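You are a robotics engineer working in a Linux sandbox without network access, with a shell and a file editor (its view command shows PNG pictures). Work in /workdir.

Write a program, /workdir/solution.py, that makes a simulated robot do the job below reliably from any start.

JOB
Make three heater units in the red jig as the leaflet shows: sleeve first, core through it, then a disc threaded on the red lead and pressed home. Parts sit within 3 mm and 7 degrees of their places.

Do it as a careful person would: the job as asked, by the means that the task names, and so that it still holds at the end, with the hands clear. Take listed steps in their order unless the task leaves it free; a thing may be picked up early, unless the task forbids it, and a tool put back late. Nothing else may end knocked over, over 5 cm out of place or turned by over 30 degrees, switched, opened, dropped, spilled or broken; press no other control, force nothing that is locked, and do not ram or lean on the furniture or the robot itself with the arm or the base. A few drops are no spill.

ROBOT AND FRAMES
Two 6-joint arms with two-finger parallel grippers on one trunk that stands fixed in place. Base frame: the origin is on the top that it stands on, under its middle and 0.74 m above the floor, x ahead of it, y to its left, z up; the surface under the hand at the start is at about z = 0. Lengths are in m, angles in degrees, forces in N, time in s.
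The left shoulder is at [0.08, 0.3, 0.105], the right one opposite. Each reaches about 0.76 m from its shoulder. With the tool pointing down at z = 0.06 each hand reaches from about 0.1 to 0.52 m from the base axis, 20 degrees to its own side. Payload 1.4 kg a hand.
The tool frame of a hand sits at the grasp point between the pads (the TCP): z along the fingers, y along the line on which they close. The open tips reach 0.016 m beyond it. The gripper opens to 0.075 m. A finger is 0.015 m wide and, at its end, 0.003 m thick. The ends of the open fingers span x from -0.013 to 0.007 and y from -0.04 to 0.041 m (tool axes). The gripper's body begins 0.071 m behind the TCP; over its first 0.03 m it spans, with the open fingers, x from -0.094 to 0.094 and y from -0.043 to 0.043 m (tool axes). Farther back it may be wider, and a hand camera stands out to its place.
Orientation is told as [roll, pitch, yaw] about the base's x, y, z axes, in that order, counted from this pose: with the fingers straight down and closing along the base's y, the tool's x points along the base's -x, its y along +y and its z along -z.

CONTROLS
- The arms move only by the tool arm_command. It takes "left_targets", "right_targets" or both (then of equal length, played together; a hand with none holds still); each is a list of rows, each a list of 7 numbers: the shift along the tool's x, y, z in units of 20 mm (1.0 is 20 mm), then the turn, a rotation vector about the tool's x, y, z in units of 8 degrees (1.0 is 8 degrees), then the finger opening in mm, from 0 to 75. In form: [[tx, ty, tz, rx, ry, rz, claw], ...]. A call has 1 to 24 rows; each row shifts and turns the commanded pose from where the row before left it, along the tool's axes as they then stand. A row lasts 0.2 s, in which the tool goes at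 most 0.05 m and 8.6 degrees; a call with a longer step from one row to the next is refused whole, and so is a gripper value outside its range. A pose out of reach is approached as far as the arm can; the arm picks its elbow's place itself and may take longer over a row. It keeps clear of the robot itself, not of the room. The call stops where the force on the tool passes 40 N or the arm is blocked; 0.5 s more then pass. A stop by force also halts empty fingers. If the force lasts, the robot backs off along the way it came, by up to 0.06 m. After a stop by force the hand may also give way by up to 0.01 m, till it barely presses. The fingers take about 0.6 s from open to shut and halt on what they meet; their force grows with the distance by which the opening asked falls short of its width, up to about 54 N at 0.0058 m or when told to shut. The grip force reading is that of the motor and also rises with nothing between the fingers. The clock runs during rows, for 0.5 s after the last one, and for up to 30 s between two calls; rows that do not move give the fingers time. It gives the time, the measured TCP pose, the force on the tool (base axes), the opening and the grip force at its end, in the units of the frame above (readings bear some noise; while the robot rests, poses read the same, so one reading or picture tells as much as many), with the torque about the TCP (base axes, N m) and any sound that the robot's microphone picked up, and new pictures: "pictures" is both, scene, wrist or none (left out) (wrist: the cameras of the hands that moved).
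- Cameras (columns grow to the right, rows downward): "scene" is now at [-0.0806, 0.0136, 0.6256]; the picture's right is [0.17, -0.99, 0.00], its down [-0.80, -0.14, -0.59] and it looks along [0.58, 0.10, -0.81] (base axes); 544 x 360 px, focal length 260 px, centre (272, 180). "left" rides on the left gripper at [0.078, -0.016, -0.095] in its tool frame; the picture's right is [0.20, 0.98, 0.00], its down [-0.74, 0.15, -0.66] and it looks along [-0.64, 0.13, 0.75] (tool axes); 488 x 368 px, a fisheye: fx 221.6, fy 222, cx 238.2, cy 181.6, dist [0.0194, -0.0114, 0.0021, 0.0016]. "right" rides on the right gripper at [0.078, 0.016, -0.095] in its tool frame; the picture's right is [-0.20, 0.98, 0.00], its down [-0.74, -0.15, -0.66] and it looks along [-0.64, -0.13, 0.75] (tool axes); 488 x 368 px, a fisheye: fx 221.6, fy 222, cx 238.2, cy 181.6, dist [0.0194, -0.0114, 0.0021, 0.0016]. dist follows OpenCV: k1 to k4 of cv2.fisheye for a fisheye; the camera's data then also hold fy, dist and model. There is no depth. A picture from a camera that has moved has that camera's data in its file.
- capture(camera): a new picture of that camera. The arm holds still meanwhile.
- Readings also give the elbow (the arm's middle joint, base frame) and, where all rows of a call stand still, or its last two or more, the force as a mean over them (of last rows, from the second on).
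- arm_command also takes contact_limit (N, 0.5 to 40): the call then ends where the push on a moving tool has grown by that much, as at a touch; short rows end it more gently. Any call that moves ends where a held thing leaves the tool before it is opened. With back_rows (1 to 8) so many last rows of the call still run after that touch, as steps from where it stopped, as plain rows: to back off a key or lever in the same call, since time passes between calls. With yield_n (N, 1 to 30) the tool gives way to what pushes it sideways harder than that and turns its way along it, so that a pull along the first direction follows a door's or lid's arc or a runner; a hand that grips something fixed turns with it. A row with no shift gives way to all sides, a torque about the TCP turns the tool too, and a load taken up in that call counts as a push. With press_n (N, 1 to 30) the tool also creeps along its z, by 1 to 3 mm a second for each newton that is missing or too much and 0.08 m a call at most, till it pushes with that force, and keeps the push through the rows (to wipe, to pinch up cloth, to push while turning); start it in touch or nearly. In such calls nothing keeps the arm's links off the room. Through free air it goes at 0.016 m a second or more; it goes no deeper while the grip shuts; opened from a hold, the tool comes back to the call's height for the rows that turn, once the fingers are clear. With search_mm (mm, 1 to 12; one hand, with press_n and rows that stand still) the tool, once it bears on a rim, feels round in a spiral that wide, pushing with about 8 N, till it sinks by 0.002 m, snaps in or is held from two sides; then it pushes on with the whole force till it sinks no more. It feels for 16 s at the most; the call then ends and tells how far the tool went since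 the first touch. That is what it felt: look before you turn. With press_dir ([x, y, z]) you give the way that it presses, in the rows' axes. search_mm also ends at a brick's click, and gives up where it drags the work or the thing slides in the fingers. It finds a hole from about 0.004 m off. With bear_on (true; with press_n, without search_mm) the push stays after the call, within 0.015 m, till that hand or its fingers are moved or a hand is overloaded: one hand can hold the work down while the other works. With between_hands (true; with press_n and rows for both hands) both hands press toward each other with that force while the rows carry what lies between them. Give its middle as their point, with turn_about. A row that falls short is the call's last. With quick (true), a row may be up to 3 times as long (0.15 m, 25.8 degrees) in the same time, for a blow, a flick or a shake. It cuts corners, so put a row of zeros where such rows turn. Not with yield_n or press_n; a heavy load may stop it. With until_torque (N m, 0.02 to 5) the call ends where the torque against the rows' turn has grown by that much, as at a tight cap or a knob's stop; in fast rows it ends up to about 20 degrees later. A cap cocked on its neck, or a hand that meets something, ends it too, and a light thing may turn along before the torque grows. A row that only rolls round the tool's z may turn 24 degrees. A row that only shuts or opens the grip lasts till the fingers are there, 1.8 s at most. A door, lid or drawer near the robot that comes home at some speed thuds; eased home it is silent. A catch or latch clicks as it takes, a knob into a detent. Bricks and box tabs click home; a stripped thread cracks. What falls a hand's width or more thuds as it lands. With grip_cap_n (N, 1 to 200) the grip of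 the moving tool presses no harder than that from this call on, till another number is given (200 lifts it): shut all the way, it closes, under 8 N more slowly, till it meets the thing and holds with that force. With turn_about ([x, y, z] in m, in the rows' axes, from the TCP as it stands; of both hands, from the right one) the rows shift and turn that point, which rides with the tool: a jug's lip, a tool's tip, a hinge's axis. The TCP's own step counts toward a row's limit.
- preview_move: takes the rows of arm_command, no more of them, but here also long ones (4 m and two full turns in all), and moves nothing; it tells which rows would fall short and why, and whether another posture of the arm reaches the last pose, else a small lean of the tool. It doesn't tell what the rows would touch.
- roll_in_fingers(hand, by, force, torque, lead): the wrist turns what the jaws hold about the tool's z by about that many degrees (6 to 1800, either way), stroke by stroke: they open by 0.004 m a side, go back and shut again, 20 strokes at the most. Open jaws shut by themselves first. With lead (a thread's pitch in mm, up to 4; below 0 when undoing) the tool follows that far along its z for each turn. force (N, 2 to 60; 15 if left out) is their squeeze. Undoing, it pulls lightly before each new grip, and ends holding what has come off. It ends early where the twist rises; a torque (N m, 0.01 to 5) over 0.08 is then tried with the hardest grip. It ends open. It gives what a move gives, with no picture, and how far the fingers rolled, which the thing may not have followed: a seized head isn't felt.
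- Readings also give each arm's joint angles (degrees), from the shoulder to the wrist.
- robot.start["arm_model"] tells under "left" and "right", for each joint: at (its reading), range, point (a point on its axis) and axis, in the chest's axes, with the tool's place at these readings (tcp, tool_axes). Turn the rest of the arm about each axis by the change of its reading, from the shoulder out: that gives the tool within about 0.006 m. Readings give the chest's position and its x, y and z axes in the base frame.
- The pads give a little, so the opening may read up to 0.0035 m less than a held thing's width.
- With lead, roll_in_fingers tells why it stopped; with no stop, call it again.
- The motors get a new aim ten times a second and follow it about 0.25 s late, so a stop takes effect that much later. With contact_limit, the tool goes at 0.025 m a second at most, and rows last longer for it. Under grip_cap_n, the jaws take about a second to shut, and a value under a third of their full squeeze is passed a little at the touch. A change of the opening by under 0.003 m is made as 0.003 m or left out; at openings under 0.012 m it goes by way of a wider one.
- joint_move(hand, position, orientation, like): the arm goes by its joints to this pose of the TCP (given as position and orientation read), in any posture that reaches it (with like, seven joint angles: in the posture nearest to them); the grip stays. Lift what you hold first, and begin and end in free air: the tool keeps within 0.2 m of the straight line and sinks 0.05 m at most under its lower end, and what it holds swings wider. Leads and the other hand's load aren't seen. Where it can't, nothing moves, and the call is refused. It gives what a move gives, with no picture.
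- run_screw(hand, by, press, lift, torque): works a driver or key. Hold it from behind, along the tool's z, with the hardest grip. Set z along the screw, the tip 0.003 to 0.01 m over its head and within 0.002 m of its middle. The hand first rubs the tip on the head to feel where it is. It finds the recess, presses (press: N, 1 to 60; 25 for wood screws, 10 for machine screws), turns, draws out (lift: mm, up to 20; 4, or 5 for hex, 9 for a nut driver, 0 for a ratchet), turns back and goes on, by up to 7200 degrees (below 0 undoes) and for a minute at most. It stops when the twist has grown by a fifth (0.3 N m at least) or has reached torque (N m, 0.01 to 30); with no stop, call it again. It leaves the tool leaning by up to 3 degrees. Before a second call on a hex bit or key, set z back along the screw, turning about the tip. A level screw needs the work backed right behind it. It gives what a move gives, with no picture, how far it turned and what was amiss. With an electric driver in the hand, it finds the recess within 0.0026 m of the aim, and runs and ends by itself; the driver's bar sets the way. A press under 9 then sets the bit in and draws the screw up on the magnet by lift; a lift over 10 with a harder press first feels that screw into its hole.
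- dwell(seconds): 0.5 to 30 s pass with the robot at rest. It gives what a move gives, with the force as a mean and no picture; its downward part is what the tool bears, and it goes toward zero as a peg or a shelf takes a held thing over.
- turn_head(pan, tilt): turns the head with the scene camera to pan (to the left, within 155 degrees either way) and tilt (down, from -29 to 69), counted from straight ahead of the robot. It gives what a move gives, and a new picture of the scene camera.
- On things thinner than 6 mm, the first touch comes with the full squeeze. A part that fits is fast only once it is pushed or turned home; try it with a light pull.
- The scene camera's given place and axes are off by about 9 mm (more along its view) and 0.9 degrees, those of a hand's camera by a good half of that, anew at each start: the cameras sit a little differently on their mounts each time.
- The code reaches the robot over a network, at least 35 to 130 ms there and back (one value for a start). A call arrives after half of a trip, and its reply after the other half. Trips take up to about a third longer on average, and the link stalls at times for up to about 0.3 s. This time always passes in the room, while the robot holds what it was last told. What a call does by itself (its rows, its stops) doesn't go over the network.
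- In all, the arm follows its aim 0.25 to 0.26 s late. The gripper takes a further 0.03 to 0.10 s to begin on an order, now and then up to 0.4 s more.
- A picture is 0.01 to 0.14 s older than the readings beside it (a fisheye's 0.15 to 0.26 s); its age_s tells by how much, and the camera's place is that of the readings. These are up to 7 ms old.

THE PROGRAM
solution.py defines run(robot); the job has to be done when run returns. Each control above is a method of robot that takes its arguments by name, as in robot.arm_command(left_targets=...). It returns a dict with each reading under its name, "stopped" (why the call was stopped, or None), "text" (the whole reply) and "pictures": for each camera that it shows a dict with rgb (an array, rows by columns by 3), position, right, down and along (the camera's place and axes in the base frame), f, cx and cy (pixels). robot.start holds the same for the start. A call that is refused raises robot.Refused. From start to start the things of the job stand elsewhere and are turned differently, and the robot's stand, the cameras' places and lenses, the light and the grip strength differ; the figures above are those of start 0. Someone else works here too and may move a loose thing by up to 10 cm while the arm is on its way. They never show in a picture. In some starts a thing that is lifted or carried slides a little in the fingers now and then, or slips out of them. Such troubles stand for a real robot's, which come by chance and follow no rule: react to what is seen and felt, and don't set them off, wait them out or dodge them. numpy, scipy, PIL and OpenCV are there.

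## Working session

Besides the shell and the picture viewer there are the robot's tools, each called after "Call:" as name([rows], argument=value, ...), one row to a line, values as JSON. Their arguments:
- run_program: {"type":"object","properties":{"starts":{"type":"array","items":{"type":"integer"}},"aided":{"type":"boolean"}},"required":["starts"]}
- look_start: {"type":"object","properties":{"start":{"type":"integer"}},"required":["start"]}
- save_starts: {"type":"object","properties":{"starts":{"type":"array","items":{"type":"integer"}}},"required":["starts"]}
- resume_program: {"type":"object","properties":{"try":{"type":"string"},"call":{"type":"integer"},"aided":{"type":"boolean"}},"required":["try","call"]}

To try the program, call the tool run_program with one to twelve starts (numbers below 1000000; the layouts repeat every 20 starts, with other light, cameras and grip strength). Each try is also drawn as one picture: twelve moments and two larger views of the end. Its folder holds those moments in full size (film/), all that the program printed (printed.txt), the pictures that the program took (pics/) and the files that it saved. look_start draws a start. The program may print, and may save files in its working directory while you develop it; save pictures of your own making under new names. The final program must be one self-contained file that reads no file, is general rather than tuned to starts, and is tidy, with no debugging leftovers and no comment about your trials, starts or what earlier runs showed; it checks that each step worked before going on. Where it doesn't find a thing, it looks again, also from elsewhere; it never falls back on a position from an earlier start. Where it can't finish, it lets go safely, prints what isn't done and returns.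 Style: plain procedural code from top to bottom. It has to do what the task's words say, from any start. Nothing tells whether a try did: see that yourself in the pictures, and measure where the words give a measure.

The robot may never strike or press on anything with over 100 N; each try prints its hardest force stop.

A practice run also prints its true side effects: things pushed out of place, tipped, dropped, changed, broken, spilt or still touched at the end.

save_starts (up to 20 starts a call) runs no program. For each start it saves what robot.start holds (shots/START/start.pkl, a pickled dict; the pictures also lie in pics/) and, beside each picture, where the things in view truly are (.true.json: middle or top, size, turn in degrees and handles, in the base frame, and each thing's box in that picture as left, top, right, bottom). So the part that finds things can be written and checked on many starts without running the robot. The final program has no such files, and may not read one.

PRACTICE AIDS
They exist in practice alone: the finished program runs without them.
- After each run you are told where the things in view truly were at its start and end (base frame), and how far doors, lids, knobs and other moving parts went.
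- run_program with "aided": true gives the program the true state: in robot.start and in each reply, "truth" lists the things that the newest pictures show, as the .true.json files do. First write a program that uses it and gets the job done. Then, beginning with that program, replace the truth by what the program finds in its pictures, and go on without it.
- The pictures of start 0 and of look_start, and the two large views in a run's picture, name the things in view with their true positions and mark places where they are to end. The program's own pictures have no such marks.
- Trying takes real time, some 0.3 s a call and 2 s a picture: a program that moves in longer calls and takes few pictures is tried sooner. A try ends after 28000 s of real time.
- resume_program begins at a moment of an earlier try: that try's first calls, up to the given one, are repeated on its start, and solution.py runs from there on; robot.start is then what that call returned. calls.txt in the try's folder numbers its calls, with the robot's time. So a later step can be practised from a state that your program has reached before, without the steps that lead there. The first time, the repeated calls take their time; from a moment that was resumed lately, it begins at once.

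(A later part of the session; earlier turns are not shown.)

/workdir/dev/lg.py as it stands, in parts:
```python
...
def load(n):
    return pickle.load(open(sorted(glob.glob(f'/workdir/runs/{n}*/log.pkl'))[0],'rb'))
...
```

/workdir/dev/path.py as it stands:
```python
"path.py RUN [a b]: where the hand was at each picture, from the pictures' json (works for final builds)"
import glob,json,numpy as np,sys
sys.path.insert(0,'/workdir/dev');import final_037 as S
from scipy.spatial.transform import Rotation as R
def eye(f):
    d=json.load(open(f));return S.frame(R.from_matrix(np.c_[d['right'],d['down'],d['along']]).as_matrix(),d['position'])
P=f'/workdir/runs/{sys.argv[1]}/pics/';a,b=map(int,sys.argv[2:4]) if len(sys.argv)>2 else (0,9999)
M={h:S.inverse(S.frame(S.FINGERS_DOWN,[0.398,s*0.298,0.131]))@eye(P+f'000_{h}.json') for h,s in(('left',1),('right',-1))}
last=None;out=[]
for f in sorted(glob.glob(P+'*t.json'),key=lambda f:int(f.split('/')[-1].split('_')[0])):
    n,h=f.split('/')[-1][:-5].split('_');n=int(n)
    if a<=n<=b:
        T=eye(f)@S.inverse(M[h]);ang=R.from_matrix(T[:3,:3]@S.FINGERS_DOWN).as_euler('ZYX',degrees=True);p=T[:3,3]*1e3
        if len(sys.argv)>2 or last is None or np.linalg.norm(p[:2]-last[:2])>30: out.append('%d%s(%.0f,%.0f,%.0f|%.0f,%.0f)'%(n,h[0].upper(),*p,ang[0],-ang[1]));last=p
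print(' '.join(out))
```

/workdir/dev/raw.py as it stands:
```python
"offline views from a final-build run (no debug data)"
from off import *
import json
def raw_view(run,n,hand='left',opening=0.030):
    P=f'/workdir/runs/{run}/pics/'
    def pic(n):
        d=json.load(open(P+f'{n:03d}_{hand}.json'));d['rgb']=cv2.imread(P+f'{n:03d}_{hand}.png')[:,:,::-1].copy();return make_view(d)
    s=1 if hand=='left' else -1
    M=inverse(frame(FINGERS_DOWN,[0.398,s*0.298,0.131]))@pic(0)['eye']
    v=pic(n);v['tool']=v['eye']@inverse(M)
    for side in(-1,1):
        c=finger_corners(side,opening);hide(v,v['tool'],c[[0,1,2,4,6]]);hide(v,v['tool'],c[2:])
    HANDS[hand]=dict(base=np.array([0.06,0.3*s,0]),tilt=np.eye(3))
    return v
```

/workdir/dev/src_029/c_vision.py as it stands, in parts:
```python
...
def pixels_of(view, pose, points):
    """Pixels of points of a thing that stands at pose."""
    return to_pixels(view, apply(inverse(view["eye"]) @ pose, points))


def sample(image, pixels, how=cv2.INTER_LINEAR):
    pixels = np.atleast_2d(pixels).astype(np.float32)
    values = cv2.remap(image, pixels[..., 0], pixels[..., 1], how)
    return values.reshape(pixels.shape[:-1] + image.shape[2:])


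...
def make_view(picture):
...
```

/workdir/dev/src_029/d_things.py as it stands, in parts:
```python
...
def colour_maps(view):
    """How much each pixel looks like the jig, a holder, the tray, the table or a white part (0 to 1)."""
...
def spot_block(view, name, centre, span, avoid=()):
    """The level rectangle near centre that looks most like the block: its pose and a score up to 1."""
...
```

Call:
run_program(starts=[740103,740211,740312,740413,740514,740616,740717,740819,740900,741005,741115,741223])

```text
start 740103: the program ran to its end; ended at 616 s after 628 calls; force stops 0; side effects: none; picture: runs/042_start740103/film.png
truly, at the start (base frame, m): large core middle [0.375, 0.111, 0.047], turned -122.0 degrees; large core middle [0.351, 0.065, 0.047], turned -113.0 degrees; large disc middle [0.236, 0.41, 0.008], turned -117.0 degrees; large disc middle [0.244, 0.34, 0.008], turned -117.0 degrees; large disc middle [0.314, 0.359, 0.008], turned -117.0 degrees; shallow disc tray middle [0.263, 0.365, 0.008], turned -115.0 degrees; leaflet middle [0.531, 0.153, 0.133], turned -89.0 degrees; small carton middle [0.557, -0.22, 0.04], turned -93.0 degrees; core holder middle [0.352, 0.064, 0.013], turned -115.0 degrees; small carton middle [0.547, 0.6, 0.05], turned -86.0 degrees; sleeve holder middle [0.098, -0.108, 0.008], turned -86.0 degrees
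truly, at the end (base frame, m): large sleeve middle [0.177, 0.235, 0.031], turned 0.0 degrees; large core middle [0.176, 0.126, 0.046], turned -90.0 degrees; large sleeve middle [0.177, 0.125, 0.031], turned 44.0 degrees; large core middle [0.178, 0.18, 0.047], turned -90.0 degrees; large sleeve middle [0.177, 0.18, 0.031], turned -81.0 degrees; large core middle [0.176, 0.236, 0.046], turned -90.0 degrees; large disc middle [0.178, 0.18, 0.061], turned -166.0 degrees; large disc middle [0.175, 0.236, 0.061], turned -86.0 degrees; large disc middle [0.176, 0.127, 0.061], turned -127.0 degrees; shallow disc tray middle [0.263, 0.365, 0.008], turned -115.0 degrees; small carton middle [0.557, -0.22, 0.04], turned -93.0 degrees; yellow tray middle [0.127, -0.735, 0.013], turned -90.0 degrees; sleeve holder middle [0.099, -0.107, 0.008], turned -86.0 degrees; small carton middle [0.547, 0.6, 0.05], turned -86.0 degrees
Unit 1 is done.
Unit 2 is done.
Unit 3 is done.

start 740211: the program ran to its end; ended at 643 s after 660 calls; force stops 0; side effects: none; picture: runs/042_start740211/film.png
truly, at the start (base frame, m): large core middle [0.425, 0.028, 0.047], turned -97.0 degrees; large core middle [0.423, -0.024, 0.047], turned -88.0 degrees; large core middle [0.425, -0.076, 0.047], turned -79.0 degrees; large disc middle [0.263, 0.427, 0.008], turned -118.0 degrees; large disc middle [0.272, 0.357, 0.008], turned -118.0 degrees; large disc middle [0.341, 0.375, 0.008], turned -118.0 degrees; shallow disc tray middle [0.29, 0.381, 0.008], turned -116.0 degrees; leaflet middle [0.578, 0.212, 0.133], turned -90.0 degrees; small carton middle [0.607, -0.22, 0.04], turned -93.0 degrees; core holder middle [0.424, -0.025, 0.013], turned -90.0 degrees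; small carton middle [0.597, 0.6, 0.05], turned -86.0 degrees; sleeve holder middle [0.152, 0.041, 0.008], turned -57.0 degrees
truly, at the end (base frame, m): large sleeve middle [0.227, 0.235, 0.031], turned 75.0 degrees; large core middle [0.228, 0.235, 0.047], turned -105.0 degrees; large sleeve middle [0.227, 0.18, 0.031], turned 60.0 degrees; large core middle [0.226, 0.181, 0.047], turned -90.0 degrees; large sleeve middle [0.227, 0.125, 0.031], turned 57.0 degrees; large core middle [0.228, 0.125, 0.047], turned -76.0 degrees; large disc middle [0.229, 0.125, 0.061], turned -97.0 degrees; large disc middle [0.229, 0.234, 0.061], turned -156.0 degrees; large disc middle [0.226, 0.181, 0.061], turned -136.0 degrees; shallow disc tray middle [0.29, 0.381, 0.008], turned -116.0 degrees; yellow tray middle [0.177, -0.735, 0.013], turned -90.0 degrees; small carton middle [0.607, -0.22, 0.04], turned -93.0 degrees; small carton middle [0.597, 0.6, 0.05], turned -86.0 degrees
Unit 1 is done.
Unit 2 is done.
Unit 3 is done.

start 740312: the program ran to its end; ended at 572 s after 607 calls; force stops 0; side effects: none; picture: runs/042_start740312/film.png
truly, at the start (base frame, m): large core middle [0.414, -0.241, 0.047], turned -109.0 degrees; large sleeve middle [0.252, -0.217, 0.019], turned -66.0 degrees; large core middle [0.402, -0.291, 0.047], turned -100.0 degrees; large sleeve middle [0.273, -0.264, 0.019], turned -66.0 degrees; large core middle [0.393, -0.342, 0.047], turned -91.0 degrees; large disc middle [0.313, 0.25, 0.008], turned -114.0 degrees; large disc middle [0.326, 0.181, 0.008], turned -114.0 degrees; large disc middle [0.394, 0.204, 0.008], turned -114.0 degrees; core holder middle [0.403, -0.292, 0.013], turned -102.0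 degrees; shallow disc tray middle [0.343, 0.207, 0.008], turned -112.0 degrees; sleeve holder middle [0.252, -0.217, 0.008], turned -66.0 degrees; small carton middle [0.697, 0.4, 0.05], turned -86.0 degrees; small carton middle [0.707, -0.42, 0.04], turned -93.0 degrees; leaflet middle [0.643, 0.013, 0.133], turned -97.0 degrees
truly, at the end (base frame, m): large sleeve middle [0.327, 0.035, 0.031], turned -75.0 degrees; large core middle [0.326, 0.036, 0.047], turned -90.0 degrees; large sleeve middle [0.327, -0.075, 0.031], turned -89.0 degrees; large core middle [0.328, -0.074, 0.047], turned -90.0 degrees; large sleeve middle [0.327, -0.02, 0.031], turned -89.0 degrees; large core middle [0.328, -0.019, 0.047], turned -90.0 degrees; large disc middle [0.326, 0.036, 0.061], turned -124.0 degrees; large disc middle [0.329, -0.019, 0.061], turned -92.0 degrees; large disc middle [0.328, -0.073, 0.061], turned -95.0 degrees; core holder middle [0.403, -0.292, 0.013], turned -102.0 degrees; sleeve holder middle [0.253, -0.219, 0.008], turned -66.0 degrees; shallow disc tray middle [0.343, 0.207, 0.008], turned -112.0 degrees; small carton middle [0.697, 0.4, 0.05], turned -86.0 degrees; small carton middle [0.707, -0.42, 0.04], turned -93.0 degrees
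Unit 1 is done.
Unit 2 is done.
Unit 3 is done.

start 740413: the program ran to its end; ended at 618 s after 665 calls; force stops 0; side effects: none; picture: runs/042_start740413/film.png
truly, at the start (base frame, m): large core middle [0.518, -0.146, 0.047], turned -94.0 degrees; large core middle [0.522, -0.25, 0.047], turned -76.0 degrees; large disc middle [0.36, 0.279, 0.008], turned -95.0 degrees; large disc middle [0.395, 0.217, 0.008], turned -95.0 degrees; large disc middle [0.451, 0.261, 0.008], turned -95.0 degrees; shallow disc tray middle [0.402, 0.247, 0.008], turned -93.0 degrees; core holder middle [0.519, -0.198, 0.013], turned -87.0 degrees; sleeve holder middle [0.202, -0.148, 0.008], turned -69.0 degrees; small carton middle [0.697, 0.4, 0.05], turned -86.0 degrees; small carton middle [0.707, -0.42, 0.04], turned -93.0 degrees; leaflet middle [0.665, -0.02, 0.133], turned -89.0 degrees
truly, at the end (base frame, m): large sleeve middle [0.327, 0.035, 0.031], turned -90.0 degrees; large core middle [0.328, 0.036, 0.047], turned -89.0 degrees; large sleeve middle [0.327, -0.02, 0.031], turned -89.0 degrees; large core middle [0.326, -0.074, 0.047], turned -92.0 degrees; large sleeve middle [0.327, -0.075, 0.031], turned -60.0 degrees; large core middle [0.328, -0.019, 0.046], turned -90.0 degrees; large disc middle [0.328, 0.037, 0.061], turned -107.0 degrees; large disc middle [0.329, -0.018, 0.061], turned -86.0 degrees; large disc middle [0.326, -0.073, 0.061], turned -84.0 degrees; shallow disc tray middle [0.402, 0.247, 0.008], turned -93.0 degrees; sleeve holder middle [0.202, -0.148, 0.008], turned -69.0 degrees; core holder middle [0.519, -0.198, 0.013], turned -87.0 degrees; small carton middle [0.697, 0.4, 0.05], turned -86.0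 degrees; small carton middle [0.707, -0.42, 0.04], turned -93.0 degrees
Unit 1 is done.
Unit 2 is done.
Unit 3 is done.

start 740514: the program ran to its end; ended at 631 s after 654 calls; force stops 0; side effects: none; picture: runs/042_start740514/film.png
truly, at the start (base frame, m): large core middle [0.481, 0.032, 0.047], turned -128.0 degrees; large core middle [0.452, -0.011, 0.047], turned -119.0 degrees; large core middle [0.427, -0.057, 0.047], turned -110.0 degrees; large disc middle [0.349, 0.473, 0.008], turned -75.0 degrees; shallow disc tray middle [0.4, 0.457, 0.008], turned -73.0 degrees; leaflet middle [0.656, 0.209, 0.133], turned -92.0 degrees; core holder middle [0.453, -0.012, 0.013], turned -121.0 degrees; small carton middle [0.707, -0.22, 0.04], turned -93.0 degrees; sleeve holder middle [0.23, -0.006, 0.008], turned -108.0 degrees; small carton middle [0.697, 0.6, 0.05], turned -86.0 degrees
truly, at the end (base frame, m): large sleeve middle [0.327, 0.235, 0.031], turned -88.0 degrees; large core middle [0.328, 0.126, 0.047], turned -90.0 degrees; large sleeve middle [0.327, 0.18, 0.031], turned -90.0 degrees; large core middle [0.328, 0.235, 0.047], turned -90.0 degrees; large sleeve middle [0.327, 0.125, 0.031], turned -89.0 degrees; large core middle [0.327, 0.179, 0.047], turned -90.0 degrees; large disc middle [0.328, 0.234, 0.061], turned -103.0 degrees; large disc middle [0.327, 0.179, 0.061], turned -93.0 degrees; large disc middle [0.329, 0.126, 0.061], turned -105.0 degrees; shallow disc tray middle [0.399, 0.457, 0.008], turned -73.0 degrees; yellow tray middle [0.277, -0.735, 0.013], turned -90.0 degrees
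Unit 1 is done.
Unit 2 is done.
Unit 3 is done.

start 740616: the program ran to its end; ended at 663 s after 687 calls; force stops 0; side effects: none; picture: runs/042_start740616/film.png
truly, at the start (base frame, m): large core middle [0.485, -0.107, 0.047], turned -74.0 degrees; large core middle [0.504, -0.156, 0.047], turned -65.0 degrees; large disc middle [0.35, 0.308, 0.008], turned -83.0 degrees; large disc middle [0.397, 0.256, 0.008], turned -83.0 degrees; large disc middle [0.443, 0.31, 0.008], turned -83.0 degrees; shallow disc tray middle [0.398, 0.286, 0.008], turned -81.0 degrees; core holder middle [0.505, -0.156, 0.013], turned -67.0 degrees; sleeve holder middle [0.208, -0.115, 0.008], turned -95.0 degrees; small carton middle [0.707, -0.32, 0.04], turned -93.0 degrees; leaflet middle [0.676, 0.08, 0.133], turned -90.0 degrees; small carton middle [0.697, 0.5, 0.05], turned -86.0 degrees
truly, at the end (base frame, m): large sleeve middle [0.327, 0.135, 0.031], turned -77.0 degrees; large core middle [0.328, 0.025, 0.047], turned -80.0 degrees; large sleeve middle [0.327, 0.08, 0.031], turned -80.0 degrees; large core middle [0.326, 0.136, 0.046], turned -78.0 degrees; large sleeve middle [0.327, 0.025, 0.031], turned -87.0 degrees; large core middle [0.325, 0.08, 0.046], turned -80.0 degrees; large disc middle [0.326, 0.137, 0.061], turned -102.0 degrees; large disc middle [0.329, 0.025, 0.061], turned -74.0 degrees; large disc middle [0.325, 0.08, 0.061], turned -83.0 degrees; shallow disc tray middle [0.398, 0.286, 0.008], turned -81.0 degrees; sleeve holder middle [0.208, -0.114, 0.008], turned -95.0 degrees; core holder middle [0.505, -0.156, 0.013], turned -67.0 degrees; yellow tray middle [0.277, -0.835, 0.013], turned -90.0 degrees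; small carton middle [0.697, 0.5, 0.05], turned -86.0 degrees; small carton middle [0.707, -0.32, 0.04], turned -93.0 degrees
Unit 1 is done.
Unit 2 is done.
Unit 3 is done.

start 740717: the program ran to its end; ended at 874 s after 606 calls; force stops 0; side effects: none; picture: runs/042_start740717/film.png
truly, at the start (base frame, m): large sleeve middle [0.352, -0.149, 0.019], turned -76.0 degrees; large core middle [0.516, -0.075, 0.047], turned -93.0 degrees; large sleeve middle [0.365, -0.199, 0.019], turned -76.0 degrees; large core middle [0.518, -0.127, 0.047], turned -84.0 degrees; large sleeve middle [0.378, -0.25, 0.019], turned -76.0 degrees; large core middle [0.523, -0.178, 0.047], turned -75.0 degrees; large disc middle [0.341, 0.322, 0.008], turned -94.0 degrees; large disc middle [0.376, 0.261, 0.008], turned -94.0 degrees; large disc middle [0.433, 0.305, 0.008], turned -94.0 degrees; shallow disc tray middle [0.384, 0.29, 0.008], turned -92.0 degrees; sleeve holder middle [0.365, -0.199, 0.008], turned -76.0 degrees; core holder middle [0.519, -0.127, 0.013], turned -86.0 degrees; small carton middle [0.707, -0.32, 0.04], turned -93.0 degrees; leaflet middle [0.674, 0.11, 0.133], turned -90.0 degrees; small carton middle [0.697, 0.5, 0.05], turned -86.0 degrees
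truly, at the end (base frame, m): large sleeve middle [0.365, -0.199, 0.019], turned -76.0 degrees; large core middle [0.518, -0.127, 0.047], turned -84.0 degrees; large sleeve middle [0.378, -0.25, 0.019], turned -76.0 degrees; large core middle [0.523, -0.178, 0.047], turned -75.0 degrees; shallow disc tray middle [0.382, 0.29, 0.008], turned -92.0 degrees; sleeve holder middle [0.365, -0.199, 0.008], turned -76.0 degrees; core holder middle [0.519, -0.127, 0.013], turned -86.0 degrees; small carton middle [0.697, 0.5, 0.05], turned -86.0 degrees; yellow tray middle [0.277, -0.835, 0.013], turned -90.0 degrees; small carton middle [0.707, -0.32, 0.04], turned -93.0 degrees
Unit 1 lacks: sleeve, core, disc.
Unit 2 lacks: sleeve, core, disc.
Unit 3 lacks: sleeve, core, disc.

start 740819: the program ran to its end; ended at 686 s after 684 calls; force stops 0; side effects: none; picture: runs/042_start740819/film.png
truly, at the start (base frame, m): large core middle [0.405, -0.002, 0.047], turned -107.0 degrees; large core middle [0.394, -0.053, 0.047], turned -98.0 degrees; large core middle [0.386, -0.104, 0.047], turned -89.0 degrees; large disc middle [0.259, 0.302, 0.008], turned -72.0 degrees; large disc middle [0.315, 0.259, 0.008], turned -72.0 degrees; large disc middle [0.35, 0.321, 0.008], turned -72.0 degrees; shallow disc tray middle [0.31, 0.289, 0.008], turned -70.0 degrees; sleeve holder middle [0.231, -0.174, 0.008], turned -99.0 degrees; leaflet middle [0.643, 0.168, 0.133], turned -90.0 degrees; core holder middle [0.395, -0.054, 0.013], turned -100.0 degrees; small carton middle [0.707, -0.32, 0.04], turned -93.0 degrees; small carton middle [0.697, 0.5, 0.05], turned -86.0 degrees
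truly, at the end (base frame, m): large sleeve middle [0.327, 0.08, 0.031], turned -80.0 degrees; large core middle [0.327, 0.026, 0.046], turned -83.0 degrees; large sleeve middle [0.327, 0.135, 0.031], turned -87.0 degrees; large core middle [0.326, 0.135, 0.046], turned -1.0 degrees; large sleeve middle [0.327, 0.025, 0.031], turned -83.0 degrees; large core middle [0.328, 0.081, 0.047], turned -80.0 degrees; large disc middle [0.328, 0.027, 0.061], turned -94.0 degrees; large disc middle [0.325, 0.135, 0.061], turned -73.0 degrees; large disc middle [0.328, 0.081, 0.061], turned -73.0 degrees; shallow disc tray middle [0.31, 0.289, 0.008], turned -70.0 degrees; sleeve holder middle [0.231, -0.175, 0.008], turned -99.0 degrees; core holder middle [0.395, -0.054, 0.013], turned -100.0 degrees; small carton middle [0.697, 0.5, 0.05], turned -86.0 degrees; yellow tray middle [0.277, -0.835, 0.013], turned -90.0 degrees; leaflet middle [0.643, 0.168, 0.133], turned -90.0 degrees; small carton middle [0.707, -0.32, 0.04], turned -93.0 degrees
Unit 1 is done.
Unit 2 is done.
Unit 3 is done.

start 740900: the program ran to its end; ended at 588 s after 629 calls; force stops 0; side effects: none; picture: runs/042_start740900/film.png
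truly, at the start (base frame, m): large sleeve middle [0.334, -0.19, 0.019], turned -123.0 degrees; large core middle [0.476, -0.094, 0.047], turned -120.0 degrees; large sleeve middle [0.306, -0.234, 0.019], turned -123.0 degrees; large core middle [0.454, -0.141, 0.047], turned -111.0 degrees; large sleeve middle [0.278, -0.278, 0.019], turned -123.0 degrees; large core middle [0.435, -0.189, 0.047], turned -102.0 degrees; large disc middle [0.296, 0.24, 0.008], turned -66.0 degrees; large disc middle [0.356, 0.204, 0.008], turned -66.0 degrees; large disc middle [0.385, 0.27, 0.008], turned -66.0 degrees; shallow disc tray middle [0.348, 0.234, 0.008], turned -64.0 degrees; sleeve holder middle [0.306, -0.234, 0.008], turned -123.0 degrees; core holder middle [0.455, -0.142, 0.013], turned -113.0 degrees; small carton middle [0.697, 0.4, 0.05], turned -86.0 degrees; leaflet middle [0.64, -0.07, 0.133], turned -95.0 degrees; small carton middle [0.707, -0.42, 0.04], turned -93.0 degrees
truly, at the end (base frame, m): large sleeve middle [0.327, 0.035, 0.031], turned -90.0 degrees; large core middle [0.327, -0.074, 0.047], turned -80.0 degrees; large sleeve middle [0.327, -0.075, 0.031], turned -100.0 degrees; large core middle [0.326, -0.019, 0.046], turned 180.0 degrees; large sleeve middle [0.327, -0.02, 0.031], turned -90.0 degrees; large core middle [0.326, 0.034, 0.046], turned -90.0 degrees; large disc middle [0.327, -0.073, 0.061], turned -55.0 degrees; large disc middle [0.325, -0.018, 0.061], turned -47.0 degrees; large disc middle [0.325, 0.034, 0.061], turned -65.0 degrees; sleeve holder middle [0.306, -0.235, 0.008], turned -123.0 degrees; shallow disc tray middle [0.348, 0.234, 0.008], turned -64.0 degrees; core holder middle [0.455, -0.142, 0.013],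 turned -113.0 degrees; small carton middle [0.697, 0.4, 0.05], turned -86.0 degrees; small carton middle [0.707, -0.42, 0.04], turned -93.0 degrees
Unit 1 is done.
Unit 2 is done.
Unit 3 is done.

start 741005: the program ran to its end; ended at 632 s after 651 calls; force stops 0; side effects: none; picture: runs/042_start741005/film.png
truly, at the start (base frame, m): large core middle [0.365, 0.132, 0.047], turned -107.0 degrees; large core middle [0.354, 0.081, 0.047], turned -98.0 degrees; large core middle [0.347, 0.029, 0.047], turned -89.0 degrees; leaflet middle [0.52, 0.219, 0.133], turned -89.0 degrees; small carton middle [0.557, -0.17, 0.04], turned -93.0 degrees; core holder middle [0.355, 0.08, 0.013], turned -100.0 degrees; shallow disc tray middle [0.102, 0.504, 0.008], turned -91.0 degrees; small carton middle [0.547, 0.65, 0.05], turned -86.0 degrees; sleeve holder middle [0.103, 0.012, 0.008], turned -102.0 degrees
truly, at the end (base frame, m): large sleeve middle [0.177, 0.175, 0.031], turned -90.0 degrees; large core middle [0.178, 0.286, 0.046], turned -60.0 degrees; large sleeve middle [0.177, 0.23, 0.031], turned -34.0 degrees; large core middle [0.177, 0.232, 0.046], turned -80.0 degrees; large sleeve middle [0.177, 0.285, 0.031], turned 0.0 degrees; large core middle [0.177, 0.176, 0.046], turned -90.0 degrees; large disc middle [0.177, 0.232, 0.061], turned 167.0 degrees; large disc middle [0.178, 0.287, 0.061], turned -153.0 degrees; large disc middle [0.178, 0.177, 0.061], turned -163.0 degrees; shallow disc tray middle [0.101, 0.504, 0.008], turned -91.0 degrees; yellow tray middle [0.127, -0.685, 0.013], turned -90.0 degrees; small carton middle [0.557, -0.17, 0.04], turned -93.0 degrees; small carton middle [0.547, 0.65, 0.05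], turned -86.0 degrees; packet middle [0.177, -0.835, 0.015], turned -76.0 degrees
Unit 1 is done.
Unit 2 is done.
Unit 3 is done.

start 741115: the program ran to its end; ended at 631 s after 624 calls; force stops 0; side effects: none; picture: runs/042_start741115/film.png
truly, at the start (base frame, m): large core middle [0.255, 0.12, 0.047], turned -101.0 degrees; leaflet middle [0.482, 0.179, 0.133], turned -99.0 degrees; small carton middle [0.557, -0.17, 0.04], turned -93.0 degrees; core holder middle [0.25, 0.068, 0.013], turned -94.0 degrees; shallow disc tray middle [0.171, 0.529, 0.008], turned -64.0 degrees; small carton middle [0.547, 0.65, 0.05], turned -86.0 degrees; sleeve holder middle [0.107, -0.012, 0.008], turned -104.0 degrees
truly, at the end (base frame, m): large sleeve middle [0.177, 0.175, 0.031], turned -45.0 degrees; large core middle [0.176, 0.176, 0.046], turned -91.0 degrees; large sleeve middle [0.177, 0.285, 0.031], turned -26.0 degrees; large core middle [0.177, 0.231, 0.046], turned -84.0 degrees; large sleeve middle [0.177, 0.23, 0.031], turned -15.0 degrees; large core middle [0.177, 0.287, 0.046], turned 19.0 degrees; large disc middle [0.177, 0.232, 0.061], turned -143.0 degrees; large disc middle [0.177, 0.287, 0.061], turned -104.0 degrees; large disc middle [0.175, 0.177, 0.061], turned -124.0 degrees; shallow disc tray middle [0.171, 0.529, 0.008], turned -64.0 degrees; yellow tray middle [0.127, -0.685, 0.013], turned -90.0 degrees; small carton middle [0.557, -0.17, 0.04], turned -93.0 degrees; small carton middle [0.547, 0.65, 0.05], turned -86.0 degrees; packet middle [0.177, -0.835, 0.015], turned -76.0 degrees
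Unit 1 is done.
Unit 2 is done.
Unit 3 is done.

start 741223: the program ran to its end; ended at 594 s after 617 calls; force stops 0; side effects: none; picture: runs/042_start741223/film.png
truly, at the start (base frame, m): large core middle [0.375, 0.111, 0.047], turned -122.0 degrees; large core middle [0.351, 0.065, 0.047], turned -113.0 degrees; large core middle [0.331, 0.017, 0.047], turned -104.0 degrees; large disc middle [0.236, 0.41, 0.008], turned -117.0 degrees; large disc middle [0.244, 0.34, 0.008], turned -117.0 degrees; large disc middle [0.314, 0.359, 0.008], turned -117.0 degrees; leaflet middle [0.531, 0.153, 0.133], turned -89.0 degrees; shallow disc tray middle [0.263, 0.365, 0.008], turned -115.0 degrees; small carton middle [0.557, -0.22, 0.04], turned -93.0 degrees; core holder middle [0.352, 0.064, 0.013], turned -115.0 degrees; small carton middle [0.547, 0.6, 0.05], turned -86.0 degrees; sleeve holder middle [0.098, -0.108, 0.008], turned -86.0 degrees
truly, at the end (base frame, m): large sleeve middle [0.177, 0.235, 0.031], turned -90.0 degrees; large core middle [0.178, 0.124, 0.046], turned -91.0 degrees; large sleeve middle [0.177, 0.18, 0.031], turned -86.0 degrees; large core middle [0.178, 0.181, 0.047], turned -89.0 degrees; large sleeve middle [0.177, 0.125, 0.031], turned -90.0 degrees; large core middle [0.176, 0.236, 0.047], turned -89.0 degrees; large disc middle [0.175, 0.236, 0.061], turned -157.0 degrees; large disc middle [0.179, 0.181, 0.061], turned -87.0 degrees; large disc middle [0.179, 0.123, 0.061], turned -128.0 degrees; shallow disc tray middle [0.263, 0.365, 0.008], turned -115.0 degrees; small carton middle [0.557, -0.22, 0.04], turned -93.0 degrees; yellow tray middle [0.127, -0.735, 0.013], turned -90.0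 degrees; sleeve holder middle [0.098, -0.106, 0.008], turned -86.0 degrees; small carton middle [0.547, 0.6, 0.05], turned -86.0 degrees
Unit 1 is done.
Unit 2 is done.
Unit 3 is done.
```

```bash
cd /workdir/dev; python path.py 042_start740717 | cut -c1-2500; echo; python path.py 042_start740717 0 90
```

```text
0L(398,298,131|0,-0) 0R(398,-298,131|0,-0) 1L(398,298,131|-0,0) 2R(398,-298,131|-0,0) 7L(274,446,198|11,57) 14R(289,-449,189|-10,57) 43L(290,103,158|-41,17) 52R(358,49,139|50,35) 61R(517,-255,138|2,33) 64R(519,-300,139|32,30) 68R(501,-180,142|-21,14) 75L(482,449,156|19,36) 80L(288,99,158|-10,21) 103L(299,192,157|7,22) 119R(397,-50,139|66,21) 135L(390,-7,157|-12,22) 148L(312,290,157|30,22) 152L(375,262,86|30,4) 157L(485,438,155|19,36) 161L(337,260,158|23,22) 172L(313,290,158|29,22) 183L(300,193,158|8,22) 188L(323,308,105|0,25) 211L(485,436,157|18,36) 215L(296,303,159|32,23) 236L(298,194,158|7,22) 241L(434,300,87|65,2) 270L(487,436,155|18,36) 273L(396,293,157|30,21) 287R(303,88,139|87,37) 302L(346,338,87|10,3) 326L(488,439,155|18,33) 329L(308,328,157|38,21) 340L(313,290,158|29,21) 350L(451,278,156|27,20) 364R(334,69,140|82,37) 379L(299,193,157|7,21) 384L(322,303,104|41,24) 422L(488,436,157|18,36) 425L(296,306,156|33,22) 446L(300,195,157|8,23) 459L(327,321,106|-42,23) 485L(488,435,154|17,37) 488L(297,306,157|33,22) 509L(300,194,156|7,22) 514L(436,305,85|-105,-2) 539L(487,436,153|17,36) 543L(397,293,157|30,22) 556R(304,89,140|87,37) 571L(347,346,86|35,4) 574L(487,436,153|17,34) 577L(307,334,157|39,21) 587L(314,290,156|29,21) 598L(447,278,156|27,21) 611R(331,70,139|83,37) 626L(428,300,82|61,32) 653L(488,436,154|17,33)

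0L(398,298,131|0,-0) 0R(398,-298,131|0,-0) 1L(398,298,131|-0,0) 2R(398,-298,131|-0,0) 7L(274,446,198|11,57) 9L(274,446,199|10,58) 14R(289,-449,189|-10,57) 16R(288,-448,188|-10,58) 43L(290,103,158|-41,17) 52R(358,49,139|50,35) 56R(335,66,138|88,34) 61R(517,-255,138|2,33) 64R(519,-300,139|32,30) 68R(501,-180,142|-21,14) 75L(482,449,156|19,36) 80L(288,99,158|-10,21) 85L(292,106,158|-72,21) 88L(288,104,158|-41,22)
```

View /workdir/runs/042_start740717/film.png

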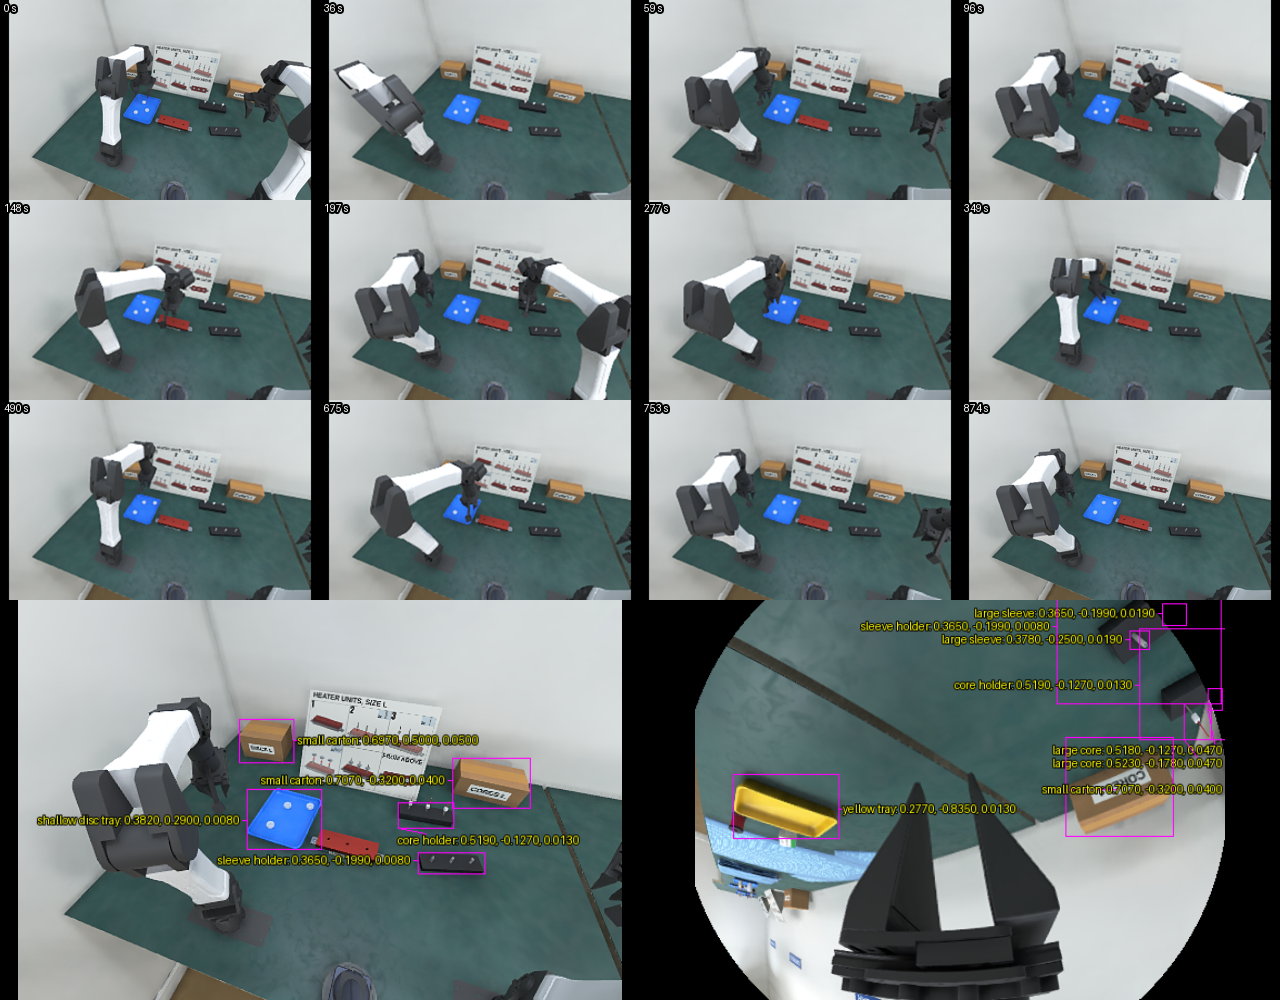

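```bash
cd /workdir/dev; ls ../runs/042_start740717/pics/*scene.png; cat >> raw.py <<'EOF'
def scene_views(run):
    out=[]
    for f in sorted(glob.glob(f'/workdir/runs/{run}/pics/*_scene.json')):
        d=json.load(open(f));d['rgb']=cv2.imread(f[:-5]+'.png')[:,:,::-1].copy();out.append(make_view(d))
    return out
EOF
cat > t_ov.py <<'EOF'
from raw import *
V=scene_views('042_start740717');ims=[]
for k,v in enumerate(V[:4]):
    av=[];s=''
    for i in range(4):
        p,sc=spot_block(v,'sleeve holder',np.array([0.3,0.12]),0.45,av);av.append(p[:2,3]);s+=' (%.0f %.0f) %.2f'%(*p[:2,3]*1e3,sc)
    print(k,s,[(n,np.round(spot_block(v,n,np.array([.3,.12]),.45)[0][:2,3]*1e3).tolist(),round(spot_block(v,n,np.array([.3,.12]),.45)[1],2)) for n in('jig','tray')])
    m=colour_maps(v);ims.append(np.hstack([v['rgb'][:,:,::-1],(np.dstack([m['sleeve holder'],m['table'],m['white']])*255).astype(np.uint8)]))
cv2.imwrite('/workdir/v/a.png',np.vstack(ims[:3]))
EOF
python t_ov.py
```

```text
../runs/042_start740717/pics/000_scene.png
../runs/042_start740717/pics/017_scene.png
../runs/042_start740717/pics/027_scene.png
../runs/042_start740717/pics/037_scene.png
0  (726 -242) 0.58 (746 534) 0.54 (666 138) 0.50 (666 -38) 0.47 [('jig', [318.0, 78.0], np.float32(0.77)), ('tray', [350.0, 294.0], np.float32(0.66))]
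1  (726 -242) 0.58 (698 446) 0.55 (634 494) 0.52 (666 138) 0.50 [('jig', [318.0, 78.0], np.float32(0.77)), ('tray', [406.0, 294.0], np.float32(0.66))]
2  (726 -242) 0.58 (698 446) 0.54 (634 494) 0.53 (638 278) 0.50 [('jig', [318.0, 78.0], np.float32(0.77)), ('tray', [406.0, 294.0], np.float32(0.66))]
3  (726 -242) 0.58 (698 446) 0.55 (666 138) 0.50 (638 278) 0.50 [('jig', [318.0, 78.0], np.float32(0.77)), ('tray', [350.0, 294.0], np.float32(0.66))]
```

View /workdir/v/a.png

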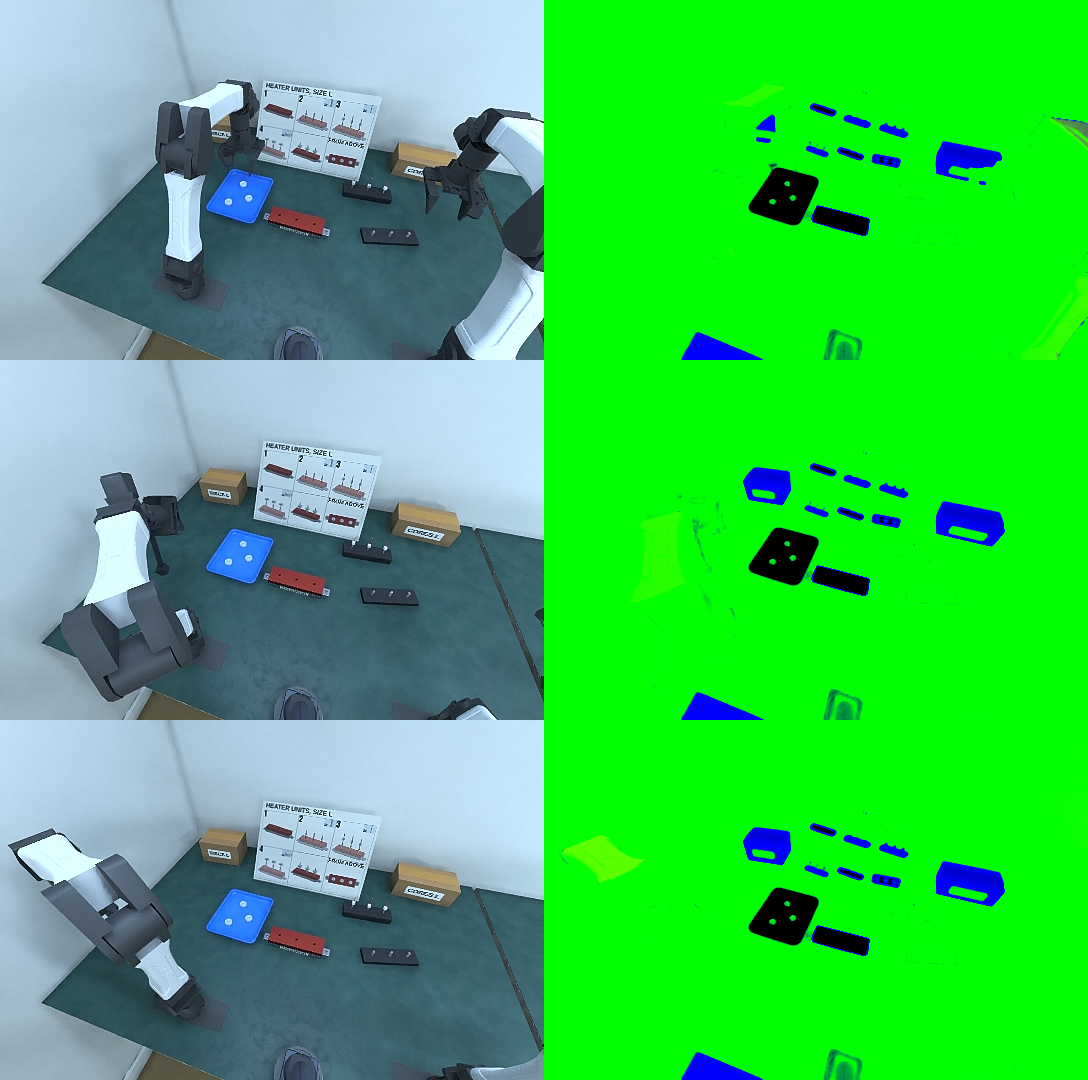

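```bash
cd /workdir/dev; ls ../shots | wc -l; ls ../shots | tr '\n' ' ' | cut -c1-400; ls ../shots/$(ls ../shots | head -1) ../shots/$(ls ../shots | head -1)/pics; df -h /workdir | tail -1; grep -n "colour_maps" src/*.py
```

```text
20
0 1 10 11 12 13 14 15 16 17 18 19 2 3 4 5 6 7 8 9 
../shots/0:
pics
start.pkl

../shots/0/pics:
000_left.json
000_left.png
000_left.true.json
000_right.json
000_right.png
000_right.true.json
000_scene.json
000_scene.png
000_scene.true.json
/dev/vda        252G  5.9G   76G   8% /
src/d_things.py:38:def colour_maps(view):
src/d_things.py:67:    maps, cell, rim = colour_maps(view), 0.004, 0.018
src/e_parts.py:112:    white, places = plan_view(view, colour_maps(view)["white"], height + DISC_HEIGHT, centre, span, 2 * MM)
src/e_parts.py:176:        pale = soft.min(-1) * (1 - colour_maps(view)["tray"])
src/g_survey.py:140:    surface = colour_maps(view)[block_under(foot) or "table"]
```

Call:
save_starts(starts=[800000,800001,800002,800003,800004,800005,800006,800007,800008,800009,800010,800011,800012,800013,800014,800015,800016,800017,800018,800019])

```text
shots/800000: start.pkl, pics/000_scene.true.json, pics/000_right.true.json, pics/000_left.true.json
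shots/800001: start.pkl, pics/000_scene.true.json, pics/000_right.true.json, pics/000_left.true.json
shots/800002: start.pkl, pics/000_scene.true.json, pics/000_right.true.json, pics/000_left.true.json
shots/800003: start.pkl, pics/000_scene.true.json, pics/000_right.true.json, pics/000_left.true.json
shots/800004: start.pkl, pics/000_scene.true.json, pics/000_right.true.json, pics/000_left.true.json
shots/800005: start.pkl, pics/000_scene.true.json, pics/000_right.true.json, pics/000_left.true.json
shots/800006: start.pkl, pics/000_scene.true.json, pics/000_right.true.json, pics/000_left.true.json
shots/800007: start.pkl, pics/000_scene.true.json, pics/000_right.true.json, pics/000_left.true.json
shots/800008: start.pkl, pics/000_scene.true.json, pics/000_right.true.json, pics/000_left.true.json
shots/800009: start.pkl, pics/000_scene.true.json, pics/000_right.true.json, pics/000_left.true.json
shots/800010: start.pkl, pics/000_scene.true.json, pics/000_right.true.json, pics/000_left.true.json
shots/800011: start.pkl, pics/000_scene.true.json, pics/000_right.true.json, pics/000_left.true.json
shots/800012: start.pkl, pics/000_scene.true.json, pics/000_right.true.json, pics/000_left.true.json
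shots/800013: start.pkl, pics/000_scene.true.json, pics/000_right.true.json, pics/000_left.true.json
shots/800014: start.pkl, pics/000_scene.true.json, pics/000_right.true.json, pics/000_left.true.json
shots/800015: start.pkl, pics/000_scene.true.json, pics/000_right.true.json, pics/000_left.true.json
shots/800016: start.pkl, pics/000_scene.true.json, pics/000_right.true.json, pics/000_left.true.json
shots/800017: start.pkl, pics/000_scene.true.json, pics/000_right.true.json, pics/000_left.true.json
shots/800018: start.pkl, pics/000_scene.true.json, pics/000_right.true.json, pics/000_left.true.json
shots/800019: start.pkl, pics/000_scene.true.json, pics/000_right.true.json, pics/000_left.true.json
```

```bash
cd /workdir/dev; cat > casts.py <<'EOF'
"colour of mat and wall in the start pictures of all runs and shots"
from raw import *
import os
def starts():
    seen={}
    for d in sorted(glob.glob('/workdir/shots/*')+glob.glob('/workdir/runs/*_start*')):
        s=int(os.path.basename(d).split('start')[-1].split('_')[0]) if os.path.basename(d).split('start')[-1].split('_')[0].isdigit() else None
        if s is not None and os.path.exists(d+'/pics/000_scene.json') and (s not in seen or 'runs' in d): seen[s]=d
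    return seen
def load_view(f):
    d=json.load(open(f));d['rgb']=cv2.imread(f[:-5]+'.png')[:,:,::-1].copy();return make_view(d)
if __name__=='__main__':
    rows={c:[] for c in('scene','left','right')}
    for s,d in starts().items():
        for c in rows:
            v=load_view(f'{d}/pics/000_{c}.json');im=cv2.GaussianBlur(v['image'],(0,0),1.5)
            g=np.mgrid[0.15:0.55:0.01,-0.5:0.5:0.01,0:1].reshape(3,-1).T;px=pixels_of(v,np.eye(4),g);ok=sample(v['clear'],px,cv2.INTER_NEAREST)>0
            mat=np.median(sample(im,px[ok]),axis=0)
            p=im[v['clear']>0];lo=p.min(1);w=p[(lo>np.percentile(lo,90))&(p.max(1)<250)];w=np.median(w,axis=0) if len(w) else mat*np.nan
            rows[c].append((s,*mat,*w))
    for c,a in rows.items():
        a=np.array(a);m,w=a[:,1:4],a[:,4:7];P=lambda x:np.nanpercentile(x,[0,2,50,98,100])
        print(c,len(a),'mat g',P(m[:,1]),'mat r/g',P(m[:,0]/m[:,1]),'b/g',P(m[:,2]/m[:,1]))
        print('    white r/g',P(w[:,0]/w[:,1]),'b/g',P(w[:,2]/w[:,1]),'| mat/white r',P(m[:,0]/m[:,1]/w[:,0]*w[:,1]),'b',P(m[:,2]/m[:,1]/w[:,2]*w[:,1]))
        print('    most cyan',a[np.argsort(m[:,0]/m[:,1])[:4],0].astype(int),'most red',a[np.argsort(-m[:,0]/m[:,1])[:4],0].astype(int),'most blue',a[np.argsort(-m[:,2]/m[:,1])[:4],0].astype(int))
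    pickle.dump(rows,open('/tmp/casts.pkl','wb'))
EOF
python casts.py
```

```text
scene 152 mat g [ 66.    73.58  90.24 109.68 115.1 ] mat r/g [0.57 0.65 0.72 0.78 0.79] b/g [0.88 0.88 0.94 1.03 1.11]
    white r/g [0.86 0.94 1.03 1.09 1.12] b/g [0.89 0.9  0.96 1.04 1.1 ] | mat/white r [0.66 0.68 0.7  0.73 0.73] b [0.92 0.96 0.98 1.01 1.01]
    most cyan [740717 690812     25 731009] most red [800012 800015   2015 660518] most blue [740717     12   2084   3019]
left 152 mat g [ 66.4   69.38  89.48 115.77 121.49] mat r/g [0.6  0.63 0.72 1.13 1.18] b/g [0.86 0.86 0.95 1.03 1.04]
    white r/g [0.92 0.93 1.02 1.09 1.2 ] b/g [0.87 0.88 0.96 1.02 1.04] | mat/white r [0.65 0.67 0.7  1.1  1.12] b [0.95 0.98 1.   1.02 1.02]
    most cyan [    13 740211      9 721120] most red [  2015 800015    415 630215] most blue [    13 800004 800008    538]
right 152 mat g [ 53.66  68.79  90.08 111.88 128.6 ] mat r/g [0.65 0.67 0.74 0.81 0.82] b/g [0.83 0.87 0.94 1.01 1.07]
    white r/g [0.92 0.95 1.02 1.11 1.14] b/g [0.85 0.86 0.95 1.03 1.07] | mat/white r [0.67 0.69 0.72 0.75 0.77] b [0.93 0.96 0.99 1.01 1.02]
    most cyan [800004    538     13 730807] most red [  3009 800003 730215 800001] most blue [800004    538   3019   5209]
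```

```bash
cd /workdir/dev; cat > t_white.py <<'EOF'
from casts import *
def white(v):
    c=v['rgb'][(v['clear']>0)&(v['rgb'].max(-1)<250)];lo=c.min(-1)
    w=c[lo>=np.percentile(lo,85)].mean(axis=0);return w/w[1]
def mat(v,w):
    im=cv2.GaussianBlur(v['image'],(0,0),1.5)/w;p=im[v['clear']>0];ok=(p[:,0]<0.85*p[:,1])&(p[:,2]<1.2*p[:,1])&(p[:,1]>40)
    m=np.median(p[ok],axis=0);return m/m[1]
R={};P=lambda x:np.nanpercentile(x,[0,2,50,98,100])
for s,d in starts().items():
    for c in('scene','left','right'):
        v=load_view(f'{d}/pics/000_{c}.json');w=white(v);R.setdefault(c+' start',[]).append((s,*mat(v,w),*w))
        fs=sorted(glob.glob(f'{d}/pics/0[01]*_{c}.json'))
        if c!='scene' and len(fs)>3 and int(os.path.basename(d)[:3])>=17 and int(os.path.basename(d)[:3]) not in(34,35,36,38):
            w=white(load_view(fs[2]));R.setdefault(c+' wall',[]).append((s,*mat(v,w),*w))
for k,a in R.items():
    a=np.array(a);print(k,len(a),'mat r',P(a[:,1]),'b',P(a[:,3]),'white r',P(a[:,4]),'b',P(a[:,6]),a[np.argsort(-abs(a[:,1]-np.median(a[:,1])))[:3],0].astype(int))
EOF
python t_white.py
```

```text
scene start 152 mat r [0.68 0.69 0.72 0.75 0.78] b [0.95 0.96 0.98 1.   1.  ] white r [0.86 0.94 1.03 1.09 1.12] b [0.88 0.9  0.96 1.03 1.1 ] [740312 147806   2040]
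left start 152 mat r [0.67 0.69 0.7  0.73 0.74] b [0.92 0.94 0.99 1.   1.01] white r [0.93 0.94 1.02 1.08 1.18] b [0.87 0.88 0.96 1.03 1.04] [4306  538  415]
left wall 116 mat r [0.68 0.69 0.7  0.73 0.73] b [0.95 0.96 0.98 0.99 1.  ] white r [0.94 0.95 1.02 1.08 1.2 ] b [0.88 0.89 0.97 1.02 1.03] [ 415 2015 4408]
right start 152 mat r [0.7  0.7  0.74 0.78 0.81] b [0.97 0.97 0.99 1.02 1.04] white r [0.91 0.93 1.   1.08 1.1 ] b [0.86 0.88 0.95 1.02 1.04] [800016   1014 740312]
right wall 116 mat r [0.7  0.7  0.73 0.75 0.75] b [0.93 0.95 0.98 1.   1.  ] white r [0.93 0.96 1.02 1.08 1.11] b [0.89 0.9  0.96 1.02 1.06] [3016 3011 2040]
```

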